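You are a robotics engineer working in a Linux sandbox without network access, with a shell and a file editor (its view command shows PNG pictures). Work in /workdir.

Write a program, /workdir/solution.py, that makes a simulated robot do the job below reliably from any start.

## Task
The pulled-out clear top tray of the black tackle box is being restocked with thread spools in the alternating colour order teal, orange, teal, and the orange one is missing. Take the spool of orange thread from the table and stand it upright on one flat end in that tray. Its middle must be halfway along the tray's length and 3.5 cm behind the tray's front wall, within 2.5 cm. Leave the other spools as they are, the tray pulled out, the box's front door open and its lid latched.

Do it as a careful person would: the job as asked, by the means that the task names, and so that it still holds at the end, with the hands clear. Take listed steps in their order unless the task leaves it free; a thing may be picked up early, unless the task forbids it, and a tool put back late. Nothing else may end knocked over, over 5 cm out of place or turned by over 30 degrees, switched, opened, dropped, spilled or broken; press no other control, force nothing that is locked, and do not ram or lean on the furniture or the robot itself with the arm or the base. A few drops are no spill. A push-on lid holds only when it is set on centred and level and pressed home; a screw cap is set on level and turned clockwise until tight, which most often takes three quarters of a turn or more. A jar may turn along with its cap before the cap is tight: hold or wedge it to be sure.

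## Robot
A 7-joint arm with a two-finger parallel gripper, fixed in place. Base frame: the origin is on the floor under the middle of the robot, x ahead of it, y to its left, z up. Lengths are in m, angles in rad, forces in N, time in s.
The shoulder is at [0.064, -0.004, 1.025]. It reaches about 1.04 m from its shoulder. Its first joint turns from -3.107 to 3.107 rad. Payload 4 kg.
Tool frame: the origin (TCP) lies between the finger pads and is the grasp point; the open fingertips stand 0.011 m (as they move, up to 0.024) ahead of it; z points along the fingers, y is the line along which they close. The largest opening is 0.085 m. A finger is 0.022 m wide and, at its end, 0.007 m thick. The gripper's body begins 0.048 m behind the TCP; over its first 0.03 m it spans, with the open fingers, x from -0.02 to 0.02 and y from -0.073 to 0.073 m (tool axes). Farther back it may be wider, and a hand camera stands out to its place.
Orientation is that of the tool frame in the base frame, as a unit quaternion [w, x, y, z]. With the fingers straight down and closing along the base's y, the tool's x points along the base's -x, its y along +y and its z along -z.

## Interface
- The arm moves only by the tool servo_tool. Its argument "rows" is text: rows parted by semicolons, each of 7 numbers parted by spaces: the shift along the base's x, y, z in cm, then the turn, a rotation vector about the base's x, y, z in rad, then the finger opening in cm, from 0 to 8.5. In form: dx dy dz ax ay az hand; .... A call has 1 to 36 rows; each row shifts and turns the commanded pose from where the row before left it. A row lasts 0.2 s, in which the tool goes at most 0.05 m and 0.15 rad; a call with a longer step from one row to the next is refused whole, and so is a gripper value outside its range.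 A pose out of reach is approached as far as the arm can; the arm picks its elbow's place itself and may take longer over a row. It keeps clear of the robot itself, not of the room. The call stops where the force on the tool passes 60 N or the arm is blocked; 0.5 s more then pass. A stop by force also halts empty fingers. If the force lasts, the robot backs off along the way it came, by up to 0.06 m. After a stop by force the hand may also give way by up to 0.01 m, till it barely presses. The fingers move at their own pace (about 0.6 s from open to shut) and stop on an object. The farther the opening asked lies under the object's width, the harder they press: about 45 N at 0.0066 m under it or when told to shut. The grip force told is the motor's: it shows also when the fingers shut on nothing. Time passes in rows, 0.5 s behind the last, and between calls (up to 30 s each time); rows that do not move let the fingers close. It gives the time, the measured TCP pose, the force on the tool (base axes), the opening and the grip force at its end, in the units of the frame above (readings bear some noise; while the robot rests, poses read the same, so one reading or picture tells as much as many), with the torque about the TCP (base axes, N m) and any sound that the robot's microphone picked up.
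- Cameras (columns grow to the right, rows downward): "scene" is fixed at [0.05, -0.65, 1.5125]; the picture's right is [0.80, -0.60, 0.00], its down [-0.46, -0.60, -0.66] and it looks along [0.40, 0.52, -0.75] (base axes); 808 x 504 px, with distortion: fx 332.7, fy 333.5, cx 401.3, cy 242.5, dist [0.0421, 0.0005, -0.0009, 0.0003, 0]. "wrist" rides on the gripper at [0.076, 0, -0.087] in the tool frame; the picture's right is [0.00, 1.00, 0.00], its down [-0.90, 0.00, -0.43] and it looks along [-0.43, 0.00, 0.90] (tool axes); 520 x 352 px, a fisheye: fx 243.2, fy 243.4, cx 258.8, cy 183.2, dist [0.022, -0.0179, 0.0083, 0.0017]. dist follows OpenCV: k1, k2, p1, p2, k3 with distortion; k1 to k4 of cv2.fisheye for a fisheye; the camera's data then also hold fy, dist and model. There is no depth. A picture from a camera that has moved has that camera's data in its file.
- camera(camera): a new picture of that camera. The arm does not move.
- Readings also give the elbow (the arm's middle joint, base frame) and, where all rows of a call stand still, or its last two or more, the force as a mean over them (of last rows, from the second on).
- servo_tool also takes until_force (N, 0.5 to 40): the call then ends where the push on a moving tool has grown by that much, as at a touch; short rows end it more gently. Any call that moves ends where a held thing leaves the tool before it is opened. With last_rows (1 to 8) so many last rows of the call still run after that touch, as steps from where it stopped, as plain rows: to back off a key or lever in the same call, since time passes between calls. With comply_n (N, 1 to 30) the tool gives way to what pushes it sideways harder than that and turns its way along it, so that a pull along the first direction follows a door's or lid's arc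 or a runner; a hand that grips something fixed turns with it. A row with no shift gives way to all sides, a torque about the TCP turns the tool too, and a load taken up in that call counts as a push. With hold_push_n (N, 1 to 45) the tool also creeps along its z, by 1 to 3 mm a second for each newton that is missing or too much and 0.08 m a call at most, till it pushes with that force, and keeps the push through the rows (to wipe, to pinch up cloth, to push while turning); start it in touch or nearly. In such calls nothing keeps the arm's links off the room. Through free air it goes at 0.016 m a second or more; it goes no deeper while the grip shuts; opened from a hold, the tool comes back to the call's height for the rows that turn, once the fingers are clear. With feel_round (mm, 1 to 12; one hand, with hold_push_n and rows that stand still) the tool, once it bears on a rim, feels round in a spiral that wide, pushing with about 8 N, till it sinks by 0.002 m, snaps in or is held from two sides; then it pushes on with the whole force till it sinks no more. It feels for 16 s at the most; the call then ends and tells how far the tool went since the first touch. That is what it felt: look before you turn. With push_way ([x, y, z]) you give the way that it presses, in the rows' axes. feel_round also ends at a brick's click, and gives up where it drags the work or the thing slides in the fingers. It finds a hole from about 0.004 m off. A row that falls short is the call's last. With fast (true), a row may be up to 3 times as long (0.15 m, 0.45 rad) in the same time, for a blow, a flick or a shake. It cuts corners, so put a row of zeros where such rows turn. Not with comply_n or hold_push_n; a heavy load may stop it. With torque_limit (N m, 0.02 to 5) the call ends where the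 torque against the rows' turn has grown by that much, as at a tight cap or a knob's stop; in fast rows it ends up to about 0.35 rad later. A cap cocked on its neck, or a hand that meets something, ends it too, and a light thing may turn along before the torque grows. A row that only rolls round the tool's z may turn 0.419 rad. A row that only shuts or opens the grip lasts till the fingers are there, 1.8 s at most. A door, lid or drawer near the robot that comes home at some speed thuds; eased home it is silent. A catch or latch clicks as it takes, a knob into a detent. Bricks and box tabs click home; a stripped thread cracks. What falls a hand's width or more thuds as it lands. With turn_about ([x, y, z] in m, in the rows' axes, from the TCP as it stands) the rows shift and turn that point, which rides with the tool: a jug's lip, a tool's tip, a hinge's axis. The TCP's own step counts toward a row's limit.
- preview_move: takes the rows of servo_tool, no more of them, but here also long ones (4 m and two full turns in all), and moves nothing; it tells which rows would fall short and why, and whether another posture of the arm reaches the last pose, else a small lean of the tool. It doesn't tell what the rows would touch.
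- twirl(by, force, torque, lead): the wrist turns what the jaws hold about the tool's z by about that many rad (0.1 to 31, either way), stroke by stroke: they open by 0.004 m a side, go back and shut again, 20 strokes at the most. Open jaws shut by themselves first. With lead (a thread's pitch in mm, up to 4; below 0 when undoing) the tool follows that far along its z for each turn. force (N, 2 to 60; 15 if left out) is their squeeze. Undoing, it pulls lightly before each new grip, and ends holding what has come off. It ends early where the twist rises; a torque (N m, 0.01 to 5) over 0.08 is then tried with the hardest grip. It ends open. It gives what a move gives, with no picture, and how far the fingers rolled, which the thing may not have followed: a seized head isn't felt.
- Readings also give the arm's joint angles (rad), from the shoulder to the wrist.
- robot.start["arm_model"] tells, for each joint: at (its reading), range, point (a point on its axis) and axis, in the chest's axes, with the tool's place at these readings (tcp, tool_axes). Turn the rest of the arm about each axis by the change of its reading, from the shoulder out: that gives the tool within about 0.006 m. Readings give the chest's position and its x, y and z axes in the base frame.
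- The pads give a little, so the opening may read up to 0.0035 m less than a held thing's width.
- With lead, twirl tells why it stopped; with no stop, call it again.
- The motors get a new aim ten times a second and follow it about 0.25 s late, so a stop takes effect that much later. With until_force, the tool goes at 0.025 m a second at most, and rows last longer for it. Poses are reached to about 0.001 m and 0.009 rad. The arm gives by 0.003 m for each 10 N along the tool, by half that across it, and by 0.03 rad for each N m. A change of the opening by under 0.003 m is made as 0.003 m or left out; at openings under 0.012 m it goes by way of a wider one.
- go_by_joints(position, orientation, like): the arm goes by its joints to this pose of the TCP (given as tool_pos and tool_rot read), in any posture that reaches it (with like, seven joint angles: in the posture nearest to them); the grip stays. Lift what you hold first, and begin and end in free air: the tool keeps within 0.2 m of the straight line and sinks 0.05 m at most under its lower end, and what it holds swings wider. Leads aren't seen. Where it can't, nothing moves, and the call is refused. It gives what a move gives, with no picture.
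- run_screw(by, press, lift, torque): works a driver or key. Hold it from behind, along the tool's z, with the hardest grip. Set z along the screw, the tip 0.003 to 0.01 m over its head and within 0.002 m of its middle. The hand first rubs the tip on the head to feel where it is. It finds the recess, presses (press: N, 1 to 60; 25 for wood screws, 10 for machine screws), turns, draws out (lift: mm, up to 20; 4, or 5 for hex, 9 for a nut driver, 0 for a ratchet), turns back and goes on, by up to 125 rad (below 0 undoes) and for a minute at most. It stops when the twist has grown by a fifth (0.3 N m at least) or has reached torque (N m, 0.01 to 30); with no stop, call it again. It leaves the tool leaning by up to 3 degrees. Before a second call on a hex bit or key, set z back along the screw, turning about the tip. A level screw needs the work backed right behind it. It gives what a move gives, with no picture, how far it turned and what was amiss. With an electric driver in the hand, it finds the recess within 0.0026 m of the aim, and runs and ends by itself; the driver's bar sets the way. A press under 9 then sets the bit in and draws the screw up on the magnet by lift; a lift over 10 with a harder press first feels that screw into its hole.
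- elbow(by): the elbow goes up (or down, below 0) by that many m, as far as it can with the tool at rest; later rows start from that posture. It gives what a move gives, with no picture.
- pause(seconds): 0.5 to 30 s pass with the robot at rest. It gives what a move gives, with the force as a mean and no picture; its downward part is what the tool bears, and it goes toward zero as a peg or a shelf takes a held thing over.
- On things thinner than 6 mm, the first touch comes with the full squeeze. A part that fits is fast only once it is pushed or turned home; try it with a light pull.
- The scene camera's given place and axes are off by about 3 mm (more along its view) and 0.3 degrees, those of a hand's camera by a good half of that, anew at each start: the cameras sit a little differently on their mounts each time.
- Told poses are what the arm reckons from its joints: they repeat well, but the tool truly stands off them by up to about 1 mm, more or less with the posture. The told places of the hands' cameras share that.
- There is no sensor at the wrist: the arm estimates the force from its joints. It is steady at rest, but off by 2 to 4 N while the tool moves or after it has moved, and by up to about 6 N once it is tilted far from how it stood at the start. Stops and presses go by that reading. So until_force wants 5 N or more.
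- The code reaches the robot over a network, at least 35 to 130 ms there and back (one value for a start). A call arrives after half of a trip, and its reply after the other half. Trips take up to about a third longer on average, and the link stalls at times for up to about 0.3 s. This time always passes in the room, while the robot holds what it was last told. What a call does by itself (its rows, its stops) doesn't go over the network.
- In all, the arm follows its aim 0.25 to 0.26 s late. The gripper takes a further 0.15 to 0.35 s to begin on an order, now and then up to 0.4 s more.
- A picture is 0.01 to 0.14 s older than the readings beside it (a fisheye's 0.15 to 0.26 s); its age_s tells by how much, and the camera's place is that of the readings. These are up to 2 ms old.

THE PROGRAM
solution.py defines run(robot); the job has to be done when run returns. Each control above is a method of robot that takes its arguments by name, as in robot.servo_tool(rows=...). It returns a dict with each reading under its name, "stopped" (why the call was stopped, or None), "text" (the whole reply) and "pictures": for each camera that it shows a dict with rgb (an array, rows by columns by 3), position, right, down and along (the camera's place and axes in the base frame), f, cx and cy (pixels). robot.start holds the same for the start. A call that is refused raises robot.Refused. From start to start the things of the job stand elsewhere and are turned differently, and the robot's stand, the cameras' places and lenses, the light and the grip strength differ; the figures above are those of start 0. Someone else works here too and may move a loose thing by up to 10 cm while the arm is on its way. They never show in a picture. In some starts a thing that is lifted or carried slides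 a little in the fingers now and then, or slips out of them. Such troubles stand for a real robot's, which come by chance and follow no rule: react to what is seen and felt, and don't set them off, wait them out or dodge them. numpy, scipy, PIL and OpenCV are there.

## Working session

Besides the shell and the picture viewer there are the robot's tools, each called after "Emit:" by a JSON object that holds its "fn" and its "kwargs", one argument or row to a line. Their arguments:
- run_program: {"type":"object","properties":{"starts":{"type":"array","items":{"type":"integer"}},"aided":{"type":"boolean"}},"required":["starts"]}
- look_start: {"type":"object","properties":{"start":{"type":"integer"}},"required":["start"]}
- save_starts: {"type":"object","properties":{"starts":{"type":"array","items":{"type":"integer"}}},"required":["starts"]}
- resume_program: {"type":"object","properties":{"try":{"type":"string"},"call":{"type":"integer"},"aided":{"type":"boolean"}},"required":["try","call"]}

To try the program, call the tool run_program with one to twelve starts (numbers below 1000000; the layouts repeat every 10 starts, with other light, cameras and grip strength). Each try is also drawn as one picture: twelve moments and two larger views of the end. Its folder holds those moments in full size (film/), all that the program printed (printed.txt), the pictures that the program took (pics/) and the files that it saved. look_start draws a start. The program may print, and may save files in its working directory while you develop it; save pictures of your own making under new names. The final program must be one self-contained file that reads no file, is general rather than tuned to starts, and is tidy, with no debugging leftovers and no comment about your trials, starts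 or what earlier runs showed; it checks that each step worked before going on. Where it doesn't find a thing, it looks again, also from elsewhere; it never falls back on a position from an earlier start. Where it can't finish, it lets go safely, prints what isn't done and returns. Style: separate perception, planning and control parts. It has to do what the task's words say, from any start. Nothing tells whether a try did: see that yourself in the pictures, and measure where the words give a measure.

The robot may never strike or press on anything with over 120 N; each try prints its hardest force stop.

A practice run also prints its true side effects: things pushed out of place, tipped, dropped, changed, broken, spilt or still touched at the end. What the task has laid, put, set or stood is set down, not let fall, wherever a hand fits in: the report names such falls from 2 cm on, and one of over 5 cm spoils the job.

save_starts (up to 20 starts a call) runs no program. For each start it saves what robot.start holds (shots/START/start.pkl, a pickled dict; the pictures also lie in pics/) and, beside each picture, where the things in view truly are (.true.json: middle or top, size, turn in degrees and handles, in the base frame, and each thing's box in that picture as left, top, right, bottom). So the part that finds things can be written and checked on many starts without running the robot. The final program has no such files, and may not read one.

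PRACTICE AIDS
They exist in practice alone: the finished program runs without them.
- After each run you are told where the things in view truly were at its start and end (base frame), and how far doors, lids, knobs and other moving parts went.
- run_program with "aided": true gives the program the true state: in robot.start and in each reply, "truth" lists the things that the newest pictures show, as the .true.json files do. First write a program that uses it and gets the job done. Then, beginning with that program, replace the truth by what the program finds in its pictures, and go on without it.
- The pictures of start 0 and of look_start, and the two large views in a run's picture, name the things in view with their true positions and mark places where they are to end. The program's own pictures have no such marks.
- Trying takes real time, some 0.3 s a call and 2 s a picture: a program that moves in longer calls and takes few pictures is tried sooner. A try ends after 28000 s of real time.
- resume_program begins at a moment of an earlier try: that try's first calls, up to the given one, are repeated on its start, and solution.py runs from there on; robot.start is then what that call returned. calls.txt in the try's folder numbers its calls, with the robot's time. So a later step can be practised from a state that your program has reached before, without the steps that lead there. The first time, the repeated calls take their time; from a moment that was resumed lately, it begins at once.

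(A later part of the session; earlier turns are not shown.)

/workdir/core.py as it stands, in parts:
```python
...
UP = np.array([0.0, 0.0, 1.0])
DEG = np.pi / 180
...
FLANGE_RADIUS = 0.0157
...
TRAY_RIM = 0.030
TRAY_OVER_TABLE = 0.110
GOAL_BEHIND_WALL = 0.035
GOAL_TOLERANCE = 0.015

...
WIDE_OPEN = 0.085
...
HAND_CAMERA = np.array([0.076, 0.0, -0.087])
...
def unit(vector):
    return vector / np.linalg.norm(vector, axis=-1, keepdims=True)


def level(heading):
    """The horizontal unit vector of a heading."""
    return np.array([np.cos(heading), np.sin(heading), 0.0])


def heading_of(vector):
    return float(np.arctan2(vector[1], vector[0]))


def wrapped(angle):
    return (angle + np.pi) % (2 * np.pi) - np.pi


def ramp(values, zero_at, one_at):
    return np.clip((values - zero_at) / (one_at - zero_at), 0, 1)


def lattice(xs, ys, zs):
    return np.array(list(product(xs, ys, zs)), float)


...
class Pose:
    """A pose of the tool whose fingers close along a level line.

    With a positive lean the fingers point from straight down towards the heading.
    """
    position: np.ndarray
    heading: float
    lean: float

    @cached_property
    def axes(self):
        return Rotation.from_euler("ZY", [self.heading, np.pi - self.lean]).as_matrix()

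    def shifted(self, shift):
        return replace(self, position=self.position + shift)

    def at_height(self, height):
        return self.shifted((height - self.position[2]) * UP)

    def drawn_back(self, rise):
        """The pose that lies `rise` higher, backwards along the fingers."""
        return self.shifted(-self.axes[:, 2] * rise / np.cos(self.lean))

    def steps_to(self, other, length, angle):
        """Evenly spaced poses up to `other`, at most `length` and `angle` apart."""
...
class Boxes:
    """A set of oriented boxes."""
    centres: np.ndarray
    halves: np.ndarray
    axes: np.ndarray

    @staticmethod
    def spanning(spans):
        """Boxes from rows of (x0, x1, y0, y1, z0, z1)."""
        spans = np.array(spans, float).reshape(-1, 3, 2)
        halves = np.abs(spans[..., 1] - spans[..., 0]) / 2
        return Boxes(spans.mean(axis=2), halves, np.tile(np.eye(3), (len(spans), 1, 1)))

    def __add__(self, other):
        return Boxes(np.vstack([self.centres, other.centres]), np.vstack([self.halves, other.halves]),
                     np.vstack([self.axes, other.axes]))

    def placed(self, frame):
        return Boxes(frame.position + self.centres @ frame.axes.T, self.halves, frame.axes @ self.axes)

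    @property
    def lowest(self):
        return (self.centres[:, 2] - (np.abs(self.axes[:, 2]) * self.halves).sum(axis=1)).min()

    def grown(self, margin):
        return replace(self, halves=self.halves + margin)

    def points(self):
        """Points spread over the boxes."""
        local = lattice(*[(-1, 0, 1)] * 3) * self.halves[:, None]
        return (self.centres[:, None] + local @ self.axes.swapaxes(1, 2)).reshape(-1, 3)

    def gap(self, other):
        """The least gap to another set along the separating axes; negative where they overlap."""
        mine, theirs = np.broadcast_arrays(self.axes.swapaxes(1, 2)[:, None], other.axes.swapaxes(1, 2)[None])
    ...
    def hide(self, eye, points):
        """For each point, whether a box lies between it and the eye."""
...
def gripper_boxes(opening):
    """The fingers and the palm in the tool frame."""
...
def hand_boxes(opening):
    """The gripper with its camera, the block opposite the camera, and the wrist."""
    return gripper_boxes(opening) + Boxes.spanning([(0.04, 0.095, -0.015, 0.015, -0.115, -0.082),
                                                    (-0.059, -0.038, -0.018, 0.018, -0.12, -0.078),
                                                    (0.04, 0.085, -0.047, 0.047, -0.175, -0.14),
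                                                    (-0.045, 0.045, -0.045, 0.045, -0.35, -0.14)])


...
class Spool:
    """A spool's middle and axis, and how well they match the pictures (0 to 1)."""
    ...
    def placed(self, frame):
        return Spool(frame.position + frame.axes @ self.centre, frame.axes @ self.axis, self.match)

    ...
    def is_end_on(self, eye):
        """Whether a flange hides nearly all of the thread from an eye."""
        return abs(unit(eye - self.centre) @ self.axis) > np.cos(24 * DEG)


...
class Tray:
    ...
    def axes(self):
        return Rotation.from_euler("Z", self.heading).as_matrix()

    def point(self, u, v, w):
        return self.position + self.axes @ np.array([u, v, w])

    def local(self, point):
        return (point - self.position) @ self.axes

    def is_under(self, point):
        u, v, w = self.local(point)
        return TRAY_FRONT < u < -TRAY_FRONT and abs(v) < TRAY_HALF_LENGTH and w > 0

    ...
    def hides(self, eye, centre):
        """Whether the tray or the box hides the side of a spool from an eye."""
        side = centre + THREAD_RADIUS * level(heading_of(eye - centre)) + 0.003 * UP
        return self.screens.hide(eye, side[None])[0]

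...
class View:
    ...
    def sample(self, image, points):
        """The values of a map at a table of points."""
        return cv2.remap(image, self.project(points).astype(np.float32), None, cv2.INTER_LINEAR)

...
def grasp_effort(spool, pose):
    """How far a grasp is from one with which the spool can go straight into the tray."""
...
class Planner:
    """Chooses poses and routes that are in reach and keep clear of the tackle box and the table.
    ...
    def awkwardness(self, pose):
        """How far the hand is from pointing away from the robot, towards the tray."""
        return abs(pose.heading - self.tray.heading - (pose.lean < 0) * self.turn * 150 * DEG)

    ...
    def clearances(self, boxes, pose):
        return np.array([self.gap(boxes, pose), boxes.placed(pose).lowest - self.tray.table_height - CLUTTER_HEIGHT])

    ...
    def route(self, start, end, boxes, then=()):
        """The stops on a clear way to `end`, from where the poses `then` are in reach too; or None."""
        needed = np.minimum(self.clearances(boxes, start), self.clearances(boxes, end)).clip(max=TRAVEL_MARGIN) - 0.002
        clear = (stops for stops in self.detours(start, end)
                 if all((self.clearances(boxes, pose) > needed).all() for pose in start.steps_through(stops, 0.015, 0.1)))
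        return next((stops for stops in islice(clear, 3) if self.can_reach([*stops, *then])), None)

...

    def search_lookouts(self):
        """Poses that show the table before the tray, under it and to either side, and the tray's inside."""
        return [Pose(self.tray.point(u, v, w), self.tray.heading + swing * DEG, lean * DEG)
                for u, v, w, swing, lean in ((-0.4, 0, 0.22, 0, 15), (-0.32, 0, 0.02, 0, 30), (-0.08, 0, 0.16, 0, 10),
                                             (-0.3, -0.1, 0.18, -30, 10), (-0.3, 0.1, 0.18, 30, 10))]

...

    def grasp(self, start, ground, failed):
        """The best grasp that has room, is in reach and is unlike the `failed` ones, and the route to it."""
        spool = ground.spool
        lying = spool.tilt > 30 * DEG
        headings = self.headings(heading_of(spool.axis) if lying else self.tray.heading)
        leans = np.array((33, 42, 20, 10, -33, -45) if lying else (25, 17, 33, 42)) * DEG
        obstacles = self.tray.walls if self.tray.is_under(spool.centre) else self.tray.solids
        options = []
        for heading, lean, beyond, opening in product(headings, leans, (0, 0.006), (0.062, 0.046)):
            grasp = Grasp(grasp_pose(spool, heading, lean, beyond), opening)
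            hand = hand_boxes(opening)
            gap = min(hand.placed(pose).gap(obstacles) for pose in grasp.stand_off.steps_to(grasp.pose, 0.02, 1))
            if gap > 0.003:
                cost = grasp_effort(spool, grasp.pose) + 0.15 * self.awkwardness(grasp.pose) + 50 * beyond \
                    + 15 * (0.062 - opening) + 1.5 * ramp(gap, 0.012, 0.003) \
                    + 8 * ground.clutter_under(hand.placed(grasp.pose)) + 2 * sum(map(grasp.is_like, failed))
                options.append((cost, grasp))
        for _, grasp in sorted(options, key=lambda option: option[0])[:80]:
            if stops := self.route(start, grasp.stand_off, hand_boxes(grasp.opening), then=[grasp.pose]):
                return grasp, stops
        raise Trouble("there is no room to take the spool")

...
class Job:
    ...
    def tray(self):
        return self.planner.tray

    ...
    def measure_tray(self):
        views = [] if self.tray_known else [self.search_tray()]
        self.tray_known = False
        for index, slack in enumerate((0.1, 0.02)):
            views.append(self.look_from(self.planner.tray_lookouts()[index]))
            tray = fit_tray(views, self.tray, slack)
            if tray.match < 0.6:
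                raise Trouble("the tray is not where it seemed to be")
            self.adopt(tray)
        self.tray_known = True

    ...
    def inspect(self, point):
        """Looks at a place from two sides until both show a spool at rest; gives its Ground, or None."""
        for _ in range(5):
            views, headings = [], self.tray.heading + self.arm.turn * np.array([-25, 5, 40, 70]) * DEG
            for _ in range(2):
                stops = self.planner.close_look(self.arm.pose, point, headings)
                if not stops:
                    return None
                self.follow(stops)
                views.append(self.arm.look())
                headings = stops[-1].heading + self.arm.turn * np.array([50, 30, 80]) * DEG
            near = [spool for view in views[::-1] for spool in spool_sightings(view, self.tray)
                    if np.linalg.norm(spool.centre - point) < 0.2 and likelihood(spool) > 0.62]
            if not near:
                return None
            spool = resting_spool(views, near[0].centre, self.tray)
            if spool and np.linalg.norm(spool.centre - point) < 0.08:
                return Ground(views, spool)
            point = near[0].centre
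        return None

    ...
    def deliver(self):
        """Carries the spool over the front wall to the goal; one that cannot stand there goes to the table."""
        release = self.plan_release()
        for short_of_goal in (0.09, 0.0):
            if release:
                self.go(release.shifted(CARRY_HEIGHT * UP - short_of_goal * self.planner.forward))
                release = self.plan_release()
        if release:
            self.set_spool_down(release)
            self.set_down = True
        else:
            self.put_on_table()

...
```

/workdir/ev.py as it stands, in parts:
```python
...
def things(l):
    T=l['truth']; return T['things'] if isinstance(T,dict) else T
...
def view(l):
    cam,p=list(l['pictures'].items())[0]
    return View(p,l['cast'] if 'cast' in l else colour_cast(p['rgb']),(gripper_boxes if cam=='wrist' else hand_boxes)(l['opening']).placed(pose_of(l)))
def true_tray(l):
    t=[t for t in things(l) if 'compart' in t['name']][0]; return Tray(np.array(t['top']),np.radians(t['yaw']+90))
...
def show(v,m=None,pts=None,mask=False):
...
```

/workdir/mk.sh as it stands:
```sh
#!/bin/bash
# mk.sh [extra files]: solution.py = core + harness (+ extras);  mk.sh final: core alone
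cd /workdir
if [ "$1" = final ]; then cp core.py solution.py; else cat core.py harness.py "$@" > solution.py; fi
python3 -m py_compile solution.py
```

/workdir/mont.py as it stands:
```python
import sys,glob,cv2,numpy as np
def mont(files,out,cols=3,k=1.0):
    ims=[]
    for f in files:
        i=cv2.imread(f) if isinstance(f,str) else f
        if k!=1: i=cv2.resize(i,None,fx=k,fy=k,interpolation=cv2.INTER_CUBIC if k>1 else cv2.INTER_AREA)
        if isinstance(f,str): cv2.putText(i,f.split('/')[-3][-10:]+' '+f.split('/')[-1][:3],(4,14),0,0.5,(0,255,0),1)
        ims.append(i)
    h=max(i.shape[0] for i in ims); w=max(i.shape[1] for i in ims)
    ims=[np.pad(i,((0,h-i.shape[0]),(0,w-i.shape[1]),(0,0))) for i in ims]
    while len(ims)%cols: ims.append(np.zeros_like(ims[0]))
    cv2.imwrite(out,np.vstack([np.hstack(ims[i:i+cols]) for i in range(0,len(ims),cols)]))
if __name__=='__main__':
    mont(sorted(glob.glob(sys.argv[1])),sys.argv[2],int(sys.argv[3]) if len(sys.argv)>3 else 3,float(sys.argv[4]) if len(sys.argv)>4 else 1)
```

View /workdir/pics/m.png

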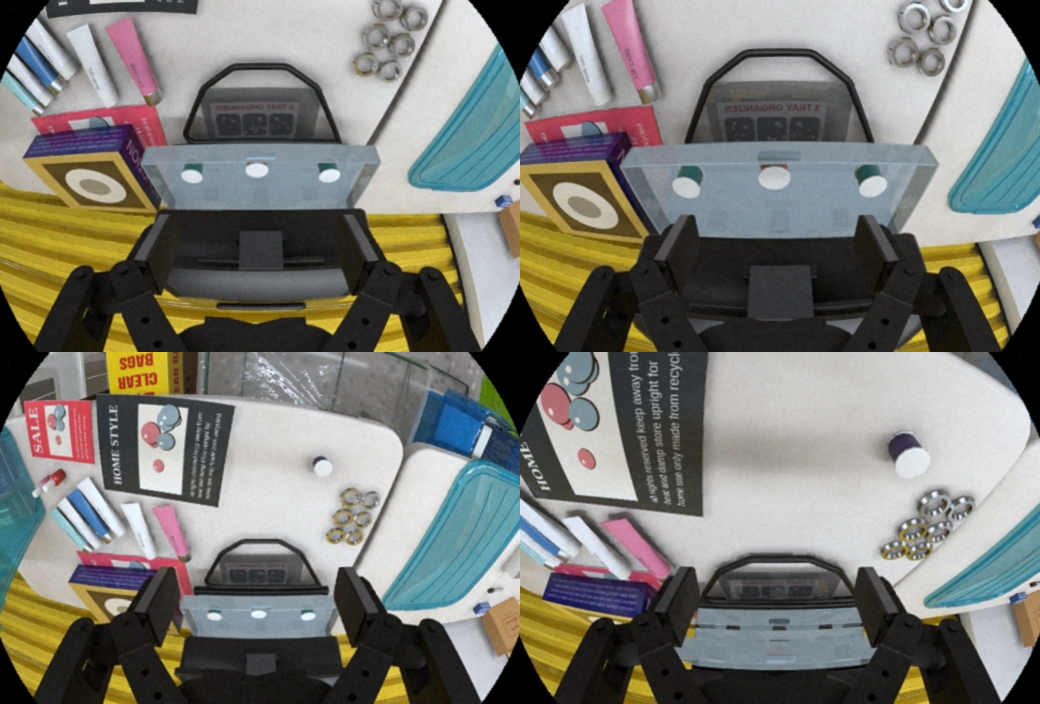

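```bash
cd /workdir && sed -n 250,320p runs/009_start2/trace.txt | grep -vE "^(spool_sight)" | cut -c1-220; cat > t.py <<'E'
from ev import *
L=pickle.load(open('runs/009_start2/log.pkl','rb'))
mont([show(view(L[i])) for i in (62,63,64,65,66,67)],'pics/m.png',3)
t=true_tray(L[58])
for i in range(58,70): 
    print(i,L[i]['time'],np.round(t.local(np.array(L[i]['tool_pos'])),3),[(x['name'][:12],np.round(t.local(np.array(x.get('centre',x.get('top')))),3).tolist()) for x in things(L[i]) if 'spool' in x['name'] or 'compart' in x['name']][:2])
E
python3 t.py
```

```text
inspect [[0.8252, -0.024, 0.8771]] -> S([0.8251, -0.024, 0.8772] ax[0.0, 0.0, 1.0] t0 m0.86)  1.4s
grasp  -> [P([0.819, -0.025, 0.895] h7 l25) o0.062, [P([0.798, -0.027, 0.94] h7 l25)]]  0.3s
set_grip [0.062] -> None @P([0.785, 0.02, 0.958] h-48 l10) t=248.7 F=[-1.2, 0.7, 0.7] o=0.0624 0.0s
move [P([0.798, -0.027, 0.94] h7 l25), 0.035] -> None @P([0.798, -0.027, 0.941] h7 l25) t=251.5 F=[-1.9, 0.5, 1.5] o=0.0624 0.0s
look wrist 56
drift  -> [0.0, 0.0, 0.0]  0.0s
feel_towards [P([0.819, -0.025, 0.895] h7 l25), 0.005] -> False @P([0.818, -0.025, 0.896] h7 l25) t=254.5 F=[-1.5, -2.9, 0.8] o=0.0624 0.0s
look wrist 57
drift  -> [0.0, 0.0, 0.0]  0.0s
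set_grip [0.0] -> None @P([0.818, -0.025, 0.895] h6 l25) t=256.4 F=[-1.2, 0.4, 1.0] o=0.0317 0.0s
move [P([0.818, -0.025, 0.94] h6 l25), 0.02] -> None @P([0.818, -0.025, 0.94] h6 l25) t=257.9 F=[-1.2, -2.3, 1.0] o=0.0317 0.0s
move [P([0.686, -0.011, 0.94] h-3 l26), 0.02] -> None @P([0.686, -0.011, 0.94] h-3 l26) t=260.3 F=[-0.8, 0.6, 1.2] o=0.0317 0.0s
move [P([0.686, -0.011, 0.92] h-3 l26), 0.02] -> None @P([0.687, -0.011, 0.92] h-3 l26) t=261.6 F=[-1.4, 0.6, 1.3] o=0.0317 0.0s
set_grip [0.06] -> None @P([0.687, -0.011, 0.92] h-3 l26) t=262.8 F=[-1.4, 0.6, 1.4] o=0.0603 0.0s
=========== DROP 2
set_grip [0.085] -> None @P([0.687, -0.011, 0.92] h-3 l26) t=265.7 F=[-1.4, 0.6, 1.3] o=0.0853 0.0s
move [P([0.655, -0.044, 1.054] h7 l30), 0.035] -> None @P([0.655, -0.044, 1.054] h7 l30) t=267.7 F=[-0.7, 0.3, 0.1] o=0.0853 0.0s
look wrist 58
fit_tray  -> T([0.8639, -0.0197, 0.8643] h7.2 m0.87)  0.2s
move [P([0.746, -0.035, 1.004] h7 l20), 0.035] -> None @P([0.746, -0.034, 1.004] h7 l20) t=269.9 F=[-1.4, 1.0, 0.9] o=0.0853 0.0s
look wrist 59
fit_tray  -> T([0.8631, -0.0196, 0.8647] h7.1 m0.82)  0.3s
move [P([0.466, -0.069, 1.085] h7 l15), 0.035] -> None @P([0.466, -0.069, 1.085] h7 l15) t=273.2 F=[-0.4, -0.5, 1.2] o=0.0853 0.0s
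look wrist 60
look scene 61
move [P([0.665, -0.02, 0.857] h32 l10), 0.035] -> None @P([0.665, -0.02, 0.857] h32 l10) t=278.6 F=[-0.9, 0.0, 0.9] o=0.0853 0.0s
look wrist 62
move [P([0.662, 0.005, 0.857] h-18 l10), 0.035] -> None @P([0.663, 0.005, 0.858] h-18 l10) t=281.6 F=[0.5, -1.0, 2.0] o=0.0853 0.0s
look wrist 63
drift  -> [0.001, 0.0002, -0.0]  0.0s
drift  -> [-0.0005, -0.0002, -0.0]  0.0s
resting_spool  -> S([0.6958, -0.0134, 0.7676] ax[0.0, 0.0, 1.0] t0 m0.86)  0.7s
inspect [[0.6909, -0.0045, 0.7674]] -> S([0.6958, -0.0134, 0.7676] ax[0.0, 0.0, 1.0] t0 m0.86)  1.5s
grasp  -> [P([0.696, -0.013, 0.786] h-83 l25) o0.062, [P([0.693, 0.008, 0.831] h-83 l25)]]  0.4s
set_grip [0.062] -> None @P([0.663, 0.004, 0.858] h-18 l10) t=285.0 F=[0.5, -1.1, 2.0] o=0.0624 0.0s
move [P([0.693, 0.008, 0.831] h-83 l25), 0.035] -> None @P([0.692, 0.008, 0.829] h-83 l25) t=288.4 F=[-2.0, -0.3, 0.8] o=0.0624 0.0s
look wrist 64
drift  -> [-0.0019, -0.0003, -0.0]  0.0s
feel_towards [P([0.694, -0.013, 0.786] h-83 l25), 0.005] -> False @P([0.694, -0.014, 0.786] h-83 l25) t=291.3 F=[-1.0, -0.6, 0.7] o=0.0624 0.0s
look wrist 65
drift  -> [-0.0001, 0.0005, -0.0]  0.0s
set_grip [0.0] -> None @P([0.695, -0.012, 0.794] h-83 l25) t=292.9 F=[-6.1, -0.1, 10.8] o=0.0312 0.0s
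move [P([0.692, 0.008, 0.839] h-83 l25), 0.02] -> None @P([0.691, 0.008, 0.831] h-83 l25) t=294.4 F=[-2.0, -0.9, -1.8] o=0.0312 0.0s
look wrist 66
held_spool  -> S([0.0093, -0.0031, 0.0233] ax[-0.42, 0.0, -0.91] t25 m0.00)  0.1s
release_in_tray  -> P([0.823, -0.021, 0.903] h7 l25)  0.0s
move [P([0.733, -0.033, 0.948] h7 l25), 0.02] -> None @P([0.733, -0.033, 0.948] h7 l25) t=298.9 F=[-0.8, -0.6, -0.2] o=0.0312 0.0s
look wrist 67
held_spool  -> S([0.0105, -0.0026, 0.024] ax[-0.42, 0.0, -0.91] t25 m0.00)  0.1s
release_in_tray  -> P([0.823, -0.022, 0.904] h7 l25)  0.0s
move [P([0.823, -0.022, 0.949] h7 l25), 0.02] -> None @P([0.824, -0.021, 0.948] h7 l25) t=301.1 F=[-2.2, 0.0, 1.3] o=0.0312 0.0s
look wrist 68
held_spool  -> S([0.0106, -0.0028, 0.024] ax[-0.42, 0.0, -0.91] t25 m0.00)  0.1s
release_in_tray  -> P([0.823, -0.022, 0.904] h7 l25)  0.0s
move [P([0.823, -0.022, 0.918] h7 l25), 0.02] -> None @P([0.824, -0.022, 0.918] h7 l25) t=302.7 F=[-1.1, 0.4, 0.6] o=0.0312 0.0s
feel_towards [P([0.823, -0.022, 0.892] h7 l25), 0.002] -> True @P([0.824, -0.022, 0.904] h7 l25) t=305.5 F=[-0.9, -0.7, 3.2] o=0.0312 0.0s
set_grip [0.052] -> None @P([0.824, -0.022, 0.903] h7 l25) t=306.8 F=[-0.9, -0.5, 2.3] o=0.0515 0.0s
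move [P([0.801, -0.024, 0.953] h7 l25), 0.02] -> None @P([0.801, -0.025, 0.954] h7 l25) t=308.2 F=[-0.9, -0.1, 0.3] o=0.0515 0.0s
set_grip [0.085] -> None @P([0.8, -0.024, 0.954] h7 l25) t=309.5 F=[0.2, -0.3, 2.3] o=0.0853 0.0s
move [P([0.656, -0.045, 1.055] h7 l30), 0.035] -> None @P([0.656, -0.046, 1.055] h7 l30) t=311.7 F=[-1.5, 0.3, 3.2] o=0.0853 0.0s
look wrist 69
fit_tray  -> T([0.8586, -0.0206, 0.8637] h7.2 m0.85)  0.2s
move [P([0.741, -0.036, 1.004] h7 l20), 0.035] -> None @P([0.74, -0.035, 1.003] h8 l20) t=313.7 F=[-0.8, -0.8, 1.4] o=0.0853 0.0s
look wrist 70
fit_tray  -> T([0.8586, -0.0204, 0.8644] h7.2 m0.80)  0.3s
move [P([0.795, -0.026, 0.967] h2 l10), 0.035] -> None @P([0.794, -0.026, 0.967] h2 l10) t=319.3 F=[-2.3, 0.1, 0.8] o=0.0853 0.0s
look wrist 71
58 267.7 [-0.209 -0.004  0.189] [('thread spool', [-0.165, 0.023, -0.097]), ('tackle box t', [0.0, 0.0, 0.0])]
59 269.9 [-0.118 -0.005  0.139] [('thread spool', [-0.165, 0.023, -0.097]), ('tackle box t', [0.0, 0.0, 0.0])]
60 273.2 [-0.399 -0.005  0.22 ] [('thread spool', [-0.165, 0.023, -0.097]), ('tackle box t', [0.0, 0.0, 0.0])]
61 273.2 [-0.399 -0.005  0.22 ] [('thread spool', [-0.165, 0.023, -0.097]), ('tackle box t', [0.0, 0.0, 0.0])]
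62 278.6 [-0.196  0.019 -0.008] [('thread spool', [-0.165, 0.023, -0.097]), ('tackle box t', [0.0, 0.0, 0.0])]
63 281.6 [-0.195  0.044 -0.007] [('thread spool', [-0.165, 0.023, -0.097]), ('tackle box t', [0.0, 0.0, 0.0])]
64 288.4 [-0.166  0.044 -0.036] [('thread spool', [-0.165, 0.023, -0.097]), ('tackle box t', [0.0, 0.0, 0.0])]
65 291.3 [-0.166  0.022 -0.079] [('thread spool', [-0.165, 0.023, -0.097]), ('tackle box t', [0.0, 0.0, 0.0])]
66 294.4 [-0.167  0.043 -0.034] [('thread spool', [-0.168, 0.044, -0.058]), ('tackle box t', [-0.005, -0.001, 0.0])]
67 298.9 [-0.13  -0.002  0.083] [('thread spool', [-0.132, -0.002, 0.058]), ('tackle box t', [-0.005, -0.001, 0.0])]
68 301.1 [-0.039 -0.002  0.083] [('thread spool', [-0.041, -0.002, 0.059]), ('tackle box t', [-0.005, -0.001, 0.0])]
69 311.7 [-0.208 -0.006  0.19 ] [('thread spool', [-0.041, -0.002, 0.013]), ('tackle box t', [-0.004, -0.001, 0.0])]
```

View /workdir/pics/m.png

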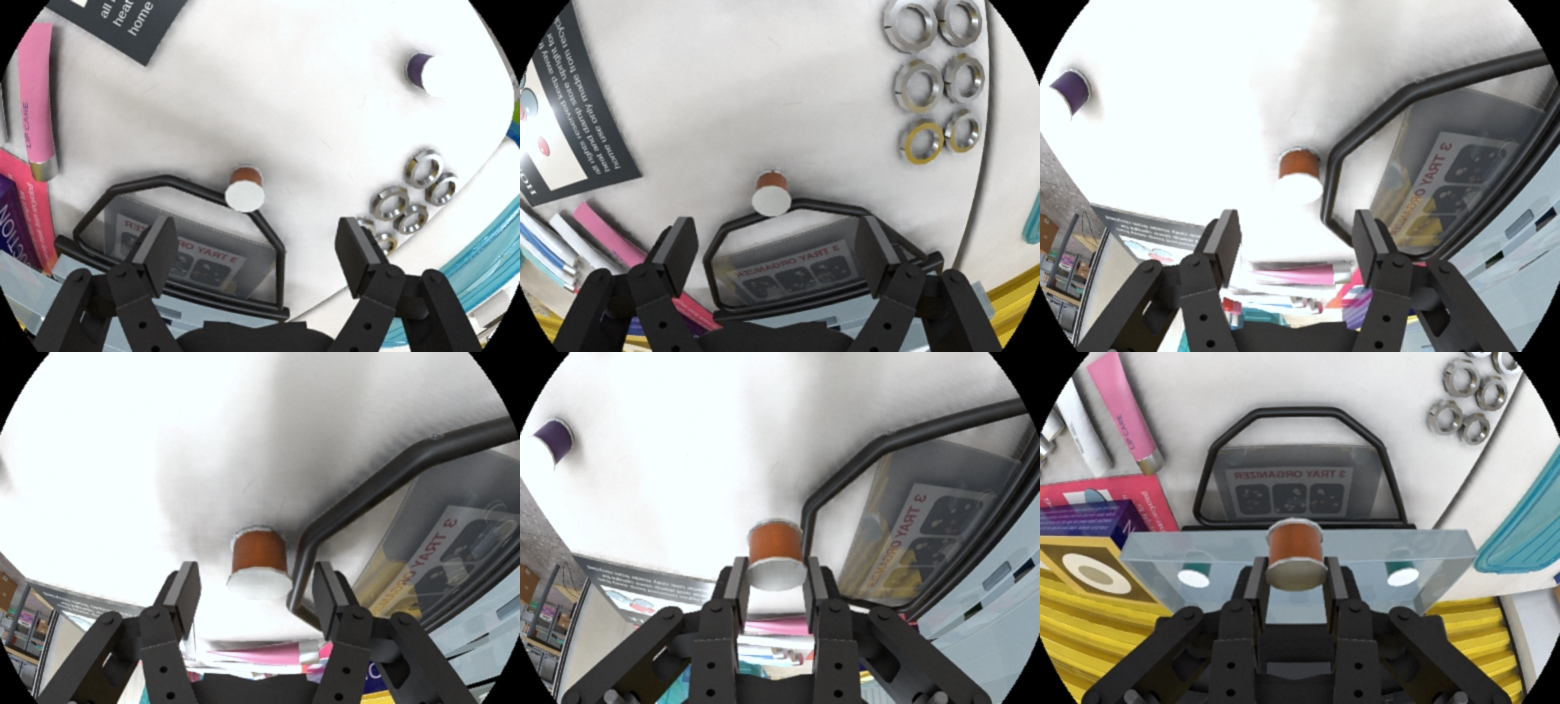

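```bash
cd /workdir && cat > t.py <<'E'
from ev import *
ims=[]
for d in ('runs/009_start2','runs/009_start9','runs/009_start14'):
    L=pickle.load(open(d+'/log.pkl','rb'))
    for i in (1,2,3):
        l=L[i]
        try: t=true_tray(l)
        except: continue
        v=view(l)
        us=np.arange(-0.2,0.03,0.0005); vs=np.arange(-0.16,0.16,0.0005)
        P=t.position+lattice(us,vs,[-0.105])@t.axes.T
        im=v.sample(v.colour,P.reshape(len(us),len(vs),3))
        im=np.clip(im[...,::-1],0,255).astype(np.uint8).copy()
        for u in np.arange(-0.2,0.03,0.02):
            y=int(round((u+0.2)/0.0005)); cv2.line(im,(0,y),(640,y),(0,200,0),1); cv2.putText(im,'%d'%round(u*1000),(0,y),0,0.4,(0,0,255))
        for w in np.arange(-0.16,0.16,0.04):
            x=int(round((w+0.16)/0.0005)); cv2.line(im,(x,0),(x,500),(0,200,0),1); cv2.putText(im,'%d'%round(w*1000),(x,12),0,0.4,(0,0,255))
        ims.append(im)
    print([(x['name'],x.get('centre'),x.get('size')) for x in things(L[1]) if 'tackle' in x['name'] or 'door' in x['name']])
mont(ims,'pics/m.png',3)
E
python3 t.py
```

```text
[('tackle box top tray compartment', None, [0.32, 0.14]), ('tackle box lid latch', [0.872, -0.014, 0.979], None), ('tackle box top tray', [0.861, -0.015, 0.87], None), ('tackle box handle', [0.966, -0.003, 1.054], None), ('tackle box front door', [0.815, -0.02, 0.767], None), ('tackle box lid', [0.984, 0.0, 1.016], None)]
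[('tackle box top tray compartment', None, [0.32, 0.14]), ('tackle box lid latch', [0.822, 0.036, 0.979], None), ('tackle box top tray', [0.811, 0.035, 0.87], None), ('tackle box handle', [0.916, 0.047, 1.054], None), ('tackle box front door', [0.765, 0.03, 0.767], None), ('tackle box lid', [0.934, 0.05, 1.016], None)]
[('tackle box top tray compartment', None, [0.32, 0.14]), ('tackle box lid latch', [0.872, -0.064, 0.979], None), ('tackle box top tray', [0.861, -0.065, 0.87], None), ('tackle box handle', [0.966, -0.053, 1.054], None), ('tackle box front door', [0.815, -0.069, 0.767], None), ('tackle box lid', [0.984, -0.05, 1.016], None)]
```

View /workdir/pics/m.png

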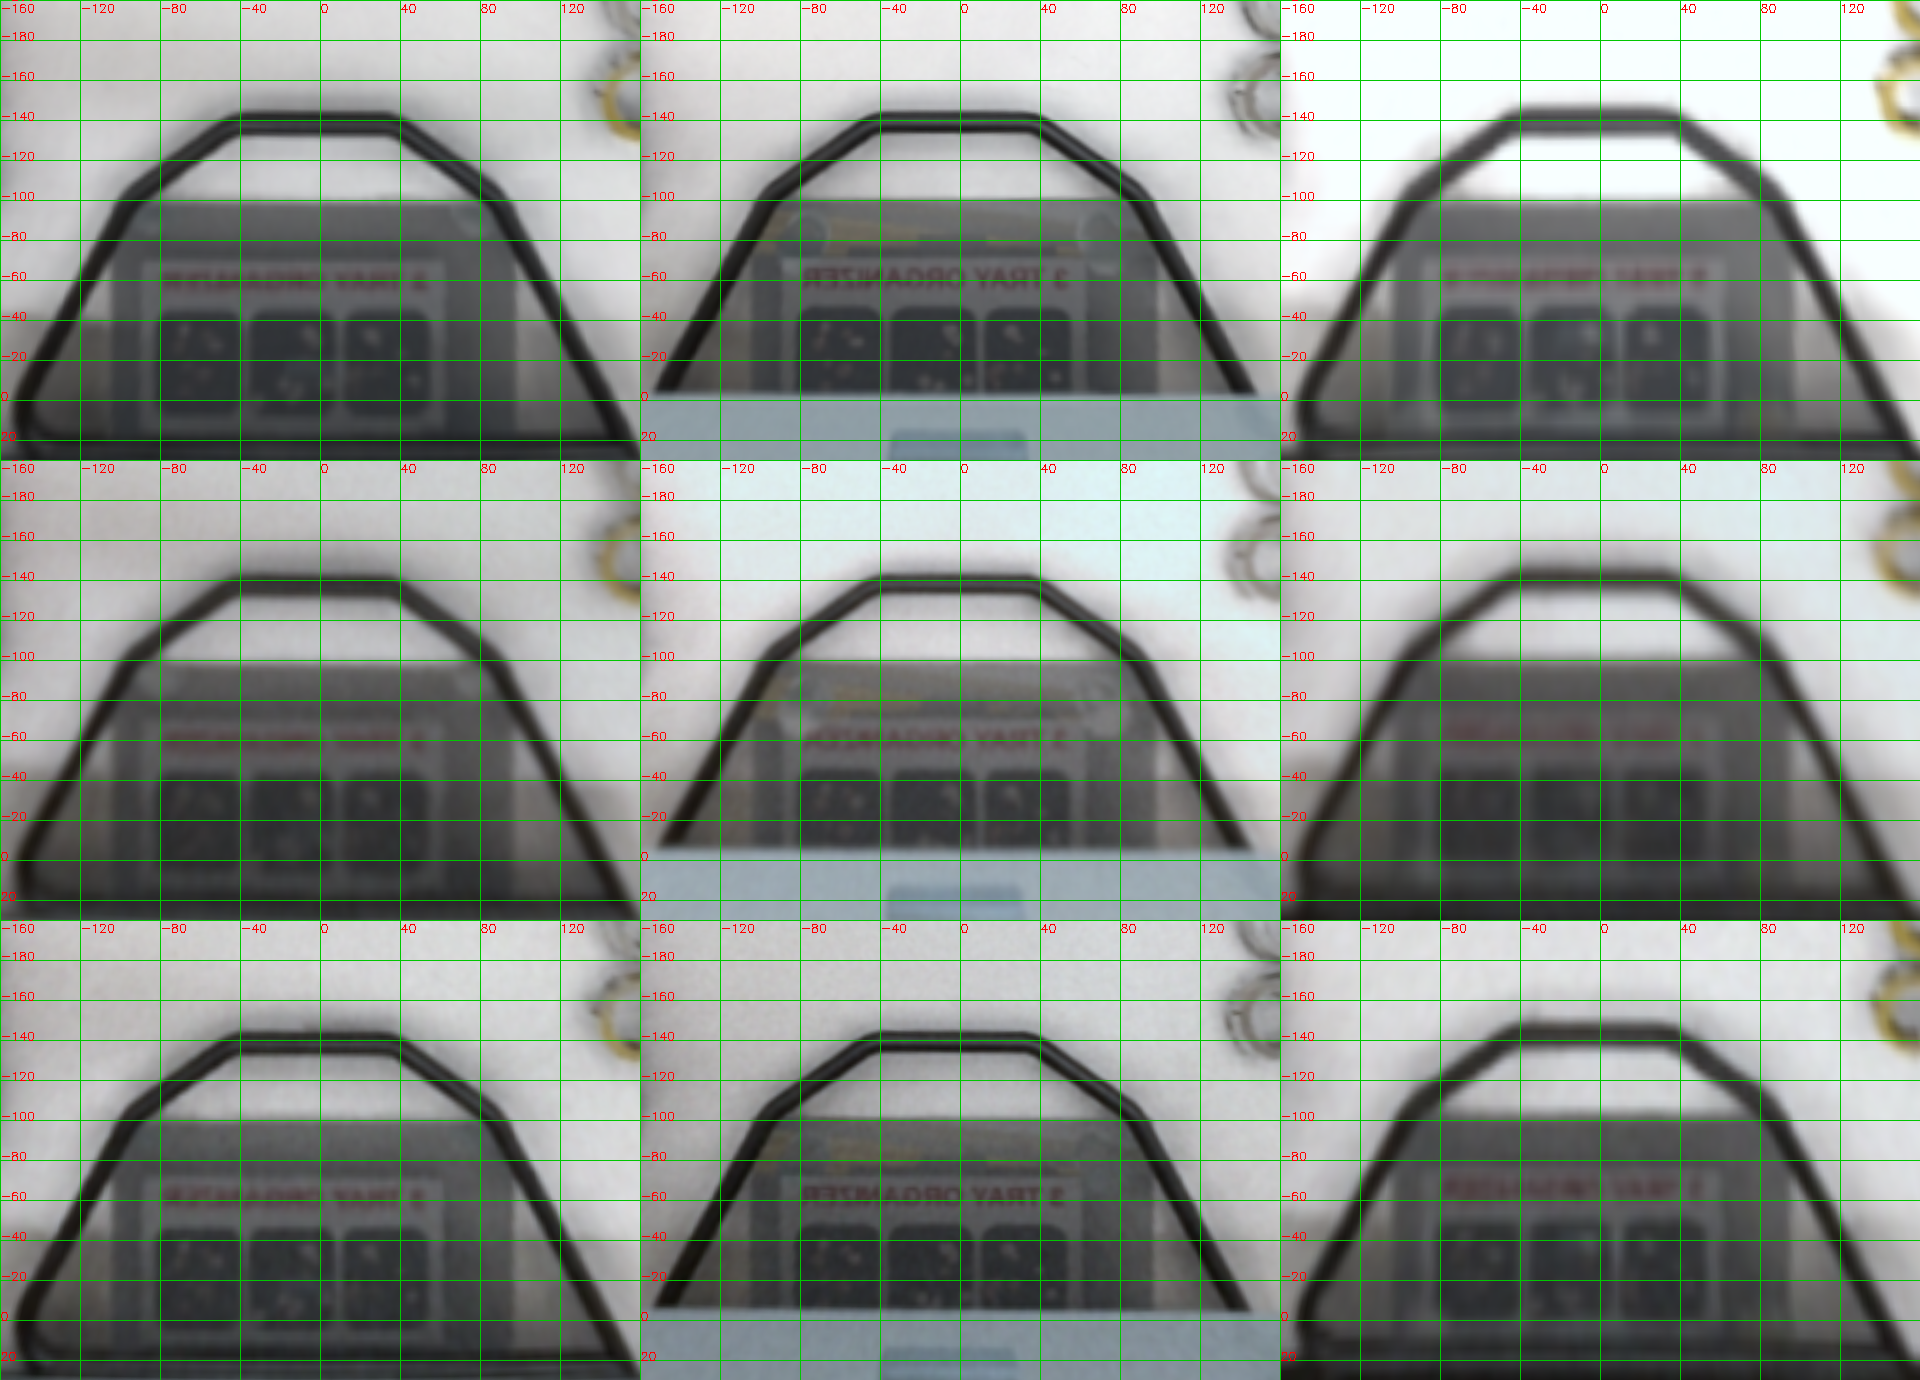

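```bash
cd /workdir && cp core.py core_v2.bak && python3 - <<'E'
s=open('core.py').read()
def rep(a,b):
    global s
    assert s.count(a)==1,(s.count(a),a)
    s=s.replace(a,b)
rep('''TRAY_OVER_TABLE = 0.110
''','''TRAY_OVER_TABLE = 0.110
DOOR_OUTLINE = ((0.02, -0.16), (-0.104, -0.091), (-0.14, -0.042), (-0.14, 0.042), (-0.104, 0.091), (0.02, 0.16))
''')
rep('''    def shifted(self, shift):
        return replace(self, position=self.position + shift)
''','''    @property
    def eye(self):
        return self.position + self.axes @ HAND_CAMERA

    def shifted(self, shift):
        return replace(self, position=self.position + shift)
''')
rep('''    def __add__(self, other):
        return Boxes(''','''    @staticmethod
    def bars(corners, height, radius):
        """Level bars that join a chain of (x, y) corners."""
        corners = np.array([(*corner, height) for corner in corners])
        ways = np.diff(corners, axis=0)
        halves = np.array([(np.linalg.norm(way) / 2, radius, radius) for way in ways])
        axes = Rotation.from_euler("Z", [[heading_of(way)] for way in ways]).as_matrix()
        return Boxes(corners[:-1] + ways / 2, halves, axes)

    def __add__(self, other):
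        return Boxes(''')
rep('''    @cached_property
    def screens(self):''','''    @cached_property
    def door(self):
        """The frame and the pane of the open door, which lies just over the table."""
        pane = Boxes.spanning([(-0.1, 0.027, -0.1, 0.1, -0.1, -0.096)])
        return (Boxes.bars(DOOR_OUTLINE, height=-0.098, radius=0.005) + pane).placed(self)

    @cached_property
    def screens(self):''')
a=s.index('    def search_lookouts(self):'); b=s.index('    def grasp(self, start, ground, failed):')
s=s[:a]+'''    def wall_lookouts(self, point):
        """Poses to either side of a point that hold the camera over the tray, behind its front wall."""
        middle = self.tray.local(point)[1]
        return [Pose(self.tray.point(-0.08, middle + self.turn * aside, 0.075),
                     self.tray.heading + self.turn * swing * DEG, -25 * DEG)
                for aside, swing in ((0.11, 145), (-0.11, 205))]

    def search_lookouts(self):
        """Poses that show the table before the tray, under it and to either side, and the tray's inside."""
        return [Pose(self.tray.point(u, v, w), self.tray.heading + swing * DEG, lean * DEG)
                for u, v, w, swing, lean in ((-0.4, 0, 0.22, 0, 15), (-0.32, 0, 0.02, 0, 30),
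                                             (-0.3, -0.1, 0.18, -30, 10), (-0.3, 0.1, 0.18, 30, 10))
                ] + self.wall_lookouts(self.tray.goal)

    def close_lookouts(self, point):
        """Poses round a point and near it, the handiest first."""
        headings = self.tray.heading + self.turn * np.array([-25, 5, 25, 55, 75, 100, 120]) * DEG
        offsets = ((0.03, 0.09), (0.02, 0.125), (0.06, 0.08), (0.1, 0.07), (0.15, 0.06))
        poses = [Pose(point - back * level(heading) - away * self.forward + rise * UP, heading, 10 * DEG)
                 for heading, away, (back, rise) in product(headings, (0, 0.03), offsets)]
        if self.tray.is_under(point):
            return [pose for pose in poses if self.awkwardness(pose) < 60 * DEG] + self.wall_lookouts(point)
        return poses

    def close_look(self, start, point, views):
        """The route to a pose that shows a spool at a point from another side than the views do, or None."""
        boxes = hand_boxes(WIDE_OPEN)
        for pose in self.close_lookouts(point):
            parallaxes = [wrapped(heading_of(pose.eye - point) - heading_of(view.position - point)) for view in views]
            telling = all(abs(angle) > 35 * DEG for angle in parallaxes) and not self.tray.hides(pose.eye, point)
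            if telling and self.gap(boxes, pose) > 0.015 and (stops := self.route(start, pose, boxes)):
                return stops
        return None

'''+s[b:]
rep('''            if gap > 0.003:
                cost = grasp_effort(spool, grasp.pose) + 0.15 * self.awkwardness(grasp.pose) + 50 * beyond \\
                    + 15 * (0.062 - opening) + 1.5 * ramp(gap, 0.012, 0.003) \\
''','''            closing = (hand + gripper_boxes(2 * FLANGE_RADIUS)).placed(grasp.pose)
            gap = min(gap, closing.gap(self.tray.walls))
            if gap > 0.003:
                cost = grasp_effort(spool, grasp.pose) + 0.15 * self.awkwardness(grasp.pose) + 50 * beyond \\
                    + 15 * (0.062 - opening) + 1.5 * ramp(gap, 0.012, 0.003) \\
                    + 6 * ramp(closing.gap(self.tray.door), 0.005, -0.008) \\
''')
rep('''            views, headings = [], self.tray.heading + self.arm.turn * np.array([-25, 5, 40, 70]) * DEG
            for _ in range(2):
                stops = self.planner.close_look(self.arm.pose, point, headings)
''','''            views = []
            for _ in range(2):
                stops = self.planner.close_look(self.arm.pose, point, views)
''')
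rep('''                headings = stops[-1].heading + self.arm.turn * np.array([50, 30, 80]) * DEG
''','')
rep('for short_of_goal in (0.09, 0.0):','for short_of_goal in (0.14, 0.0):')
open('core.py','w').write(s)
E
cat > t.py <<'E'
from ev import *
L=pickle.load(open('runs/009_start14/log.pkl','rb'))
t=true_tray(L[63])
for turn in (-1,1):
  P=Planner(t,turn,lambda s:True)
  for p in P.wall_lookouts(t.goal):
    print(np.round(t.local(p.position),3),np.round(t.local(p.eye),3),P.clearances(hand_boxes(0.085),p))
    pts=np.array([t.point(u,v,0.013) for u in (-0.058,-0.03,0.005) for v in np.arange(-0.14,0.15,0.035)])
    look=p.axes@[-0.43,0,0.9]
    print(np.array([('f' if h else 'w' if t.hides(p.eye,q) else 'e' if Spool(q,UP).is_end_on(p.eye) else 'o' if unit(q-p.eye)@look<np.cos(0.95) else '+') for q,h in zip(pts,gripper_boxes(0.085).placed(p).hide(p.eye,pts))]).reshape(3,-1))
E
python3 t.py
cat > sc.py <<'E'
SEED=3; NDROPS=4
def SCENARIO(rng,k):
    return rng.uniform(-0.055,-0.035),rng.uniform(-0.05,0.05),rng.uniform(0.065,0.085),[25,45,15,40][k],rng.uniform(-10,20)
E
./mk.sh sc.py drops.py
```

```text
[-0.08  -0.11   0.075] [-0.054 -0.092  0.186] [0.03090089 0.14090089]
[['e' 'e' 'e' 'e' '+' '+' '+' '+' '+']
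 ['e' 'e' 'e' 'e' '+' '+' '+' '+' '+']
 ['e' 'e' 'e' '+' '+' '+' '+' '+' 'o']]
[-0.08   0.11   0.075] [-0.051  0.096  0.186] [0.03090089 0.14090089]
[['+' '+' '+' '+' '+' 'e' 'e' 'e' 'e']
 ['+' '+' '+' '+' '+' 'e' 'e' 'e' 'e']
 ['o' '+' '+' '+' '+' '+' 'e' 'e' 'e']]
[-0.08   0.11   0.075] [-0.054  0.092  0.186] [0.03090089 0.14090089]
[['+' '+' '+' '+' '+' 'e' 'e' 'e' 'e']
 ['+' '+' '+' '+' '+' 'e' 'e' 'e' 'e']
 ['o' '+' '+' '+' '+' '+' 'e' 'e' 'e']]
[-0.08  -0.11   0.075] [-0.051 -0.096  0.186] [0.03090089 0.14090089]
[['e' 'e' 'e' 'e' '+' '+' '+' '+' '+']
 ['e' 'e' 'e' 'e' '+' '+' '+' '+' '+']
 ['e' 'e' 'e' '+' '+' '+' '+' '+' 'o']]
```

```bash
cd /workdir && sed -i 's/for aside, swing in ((0.11, 145), (-0.11, 205))/for aside, swing in ((0.13, 145), (-0.13, 205))/' core.py && ./mk.sh sc.py drops.py
```

```text
(no output)
```

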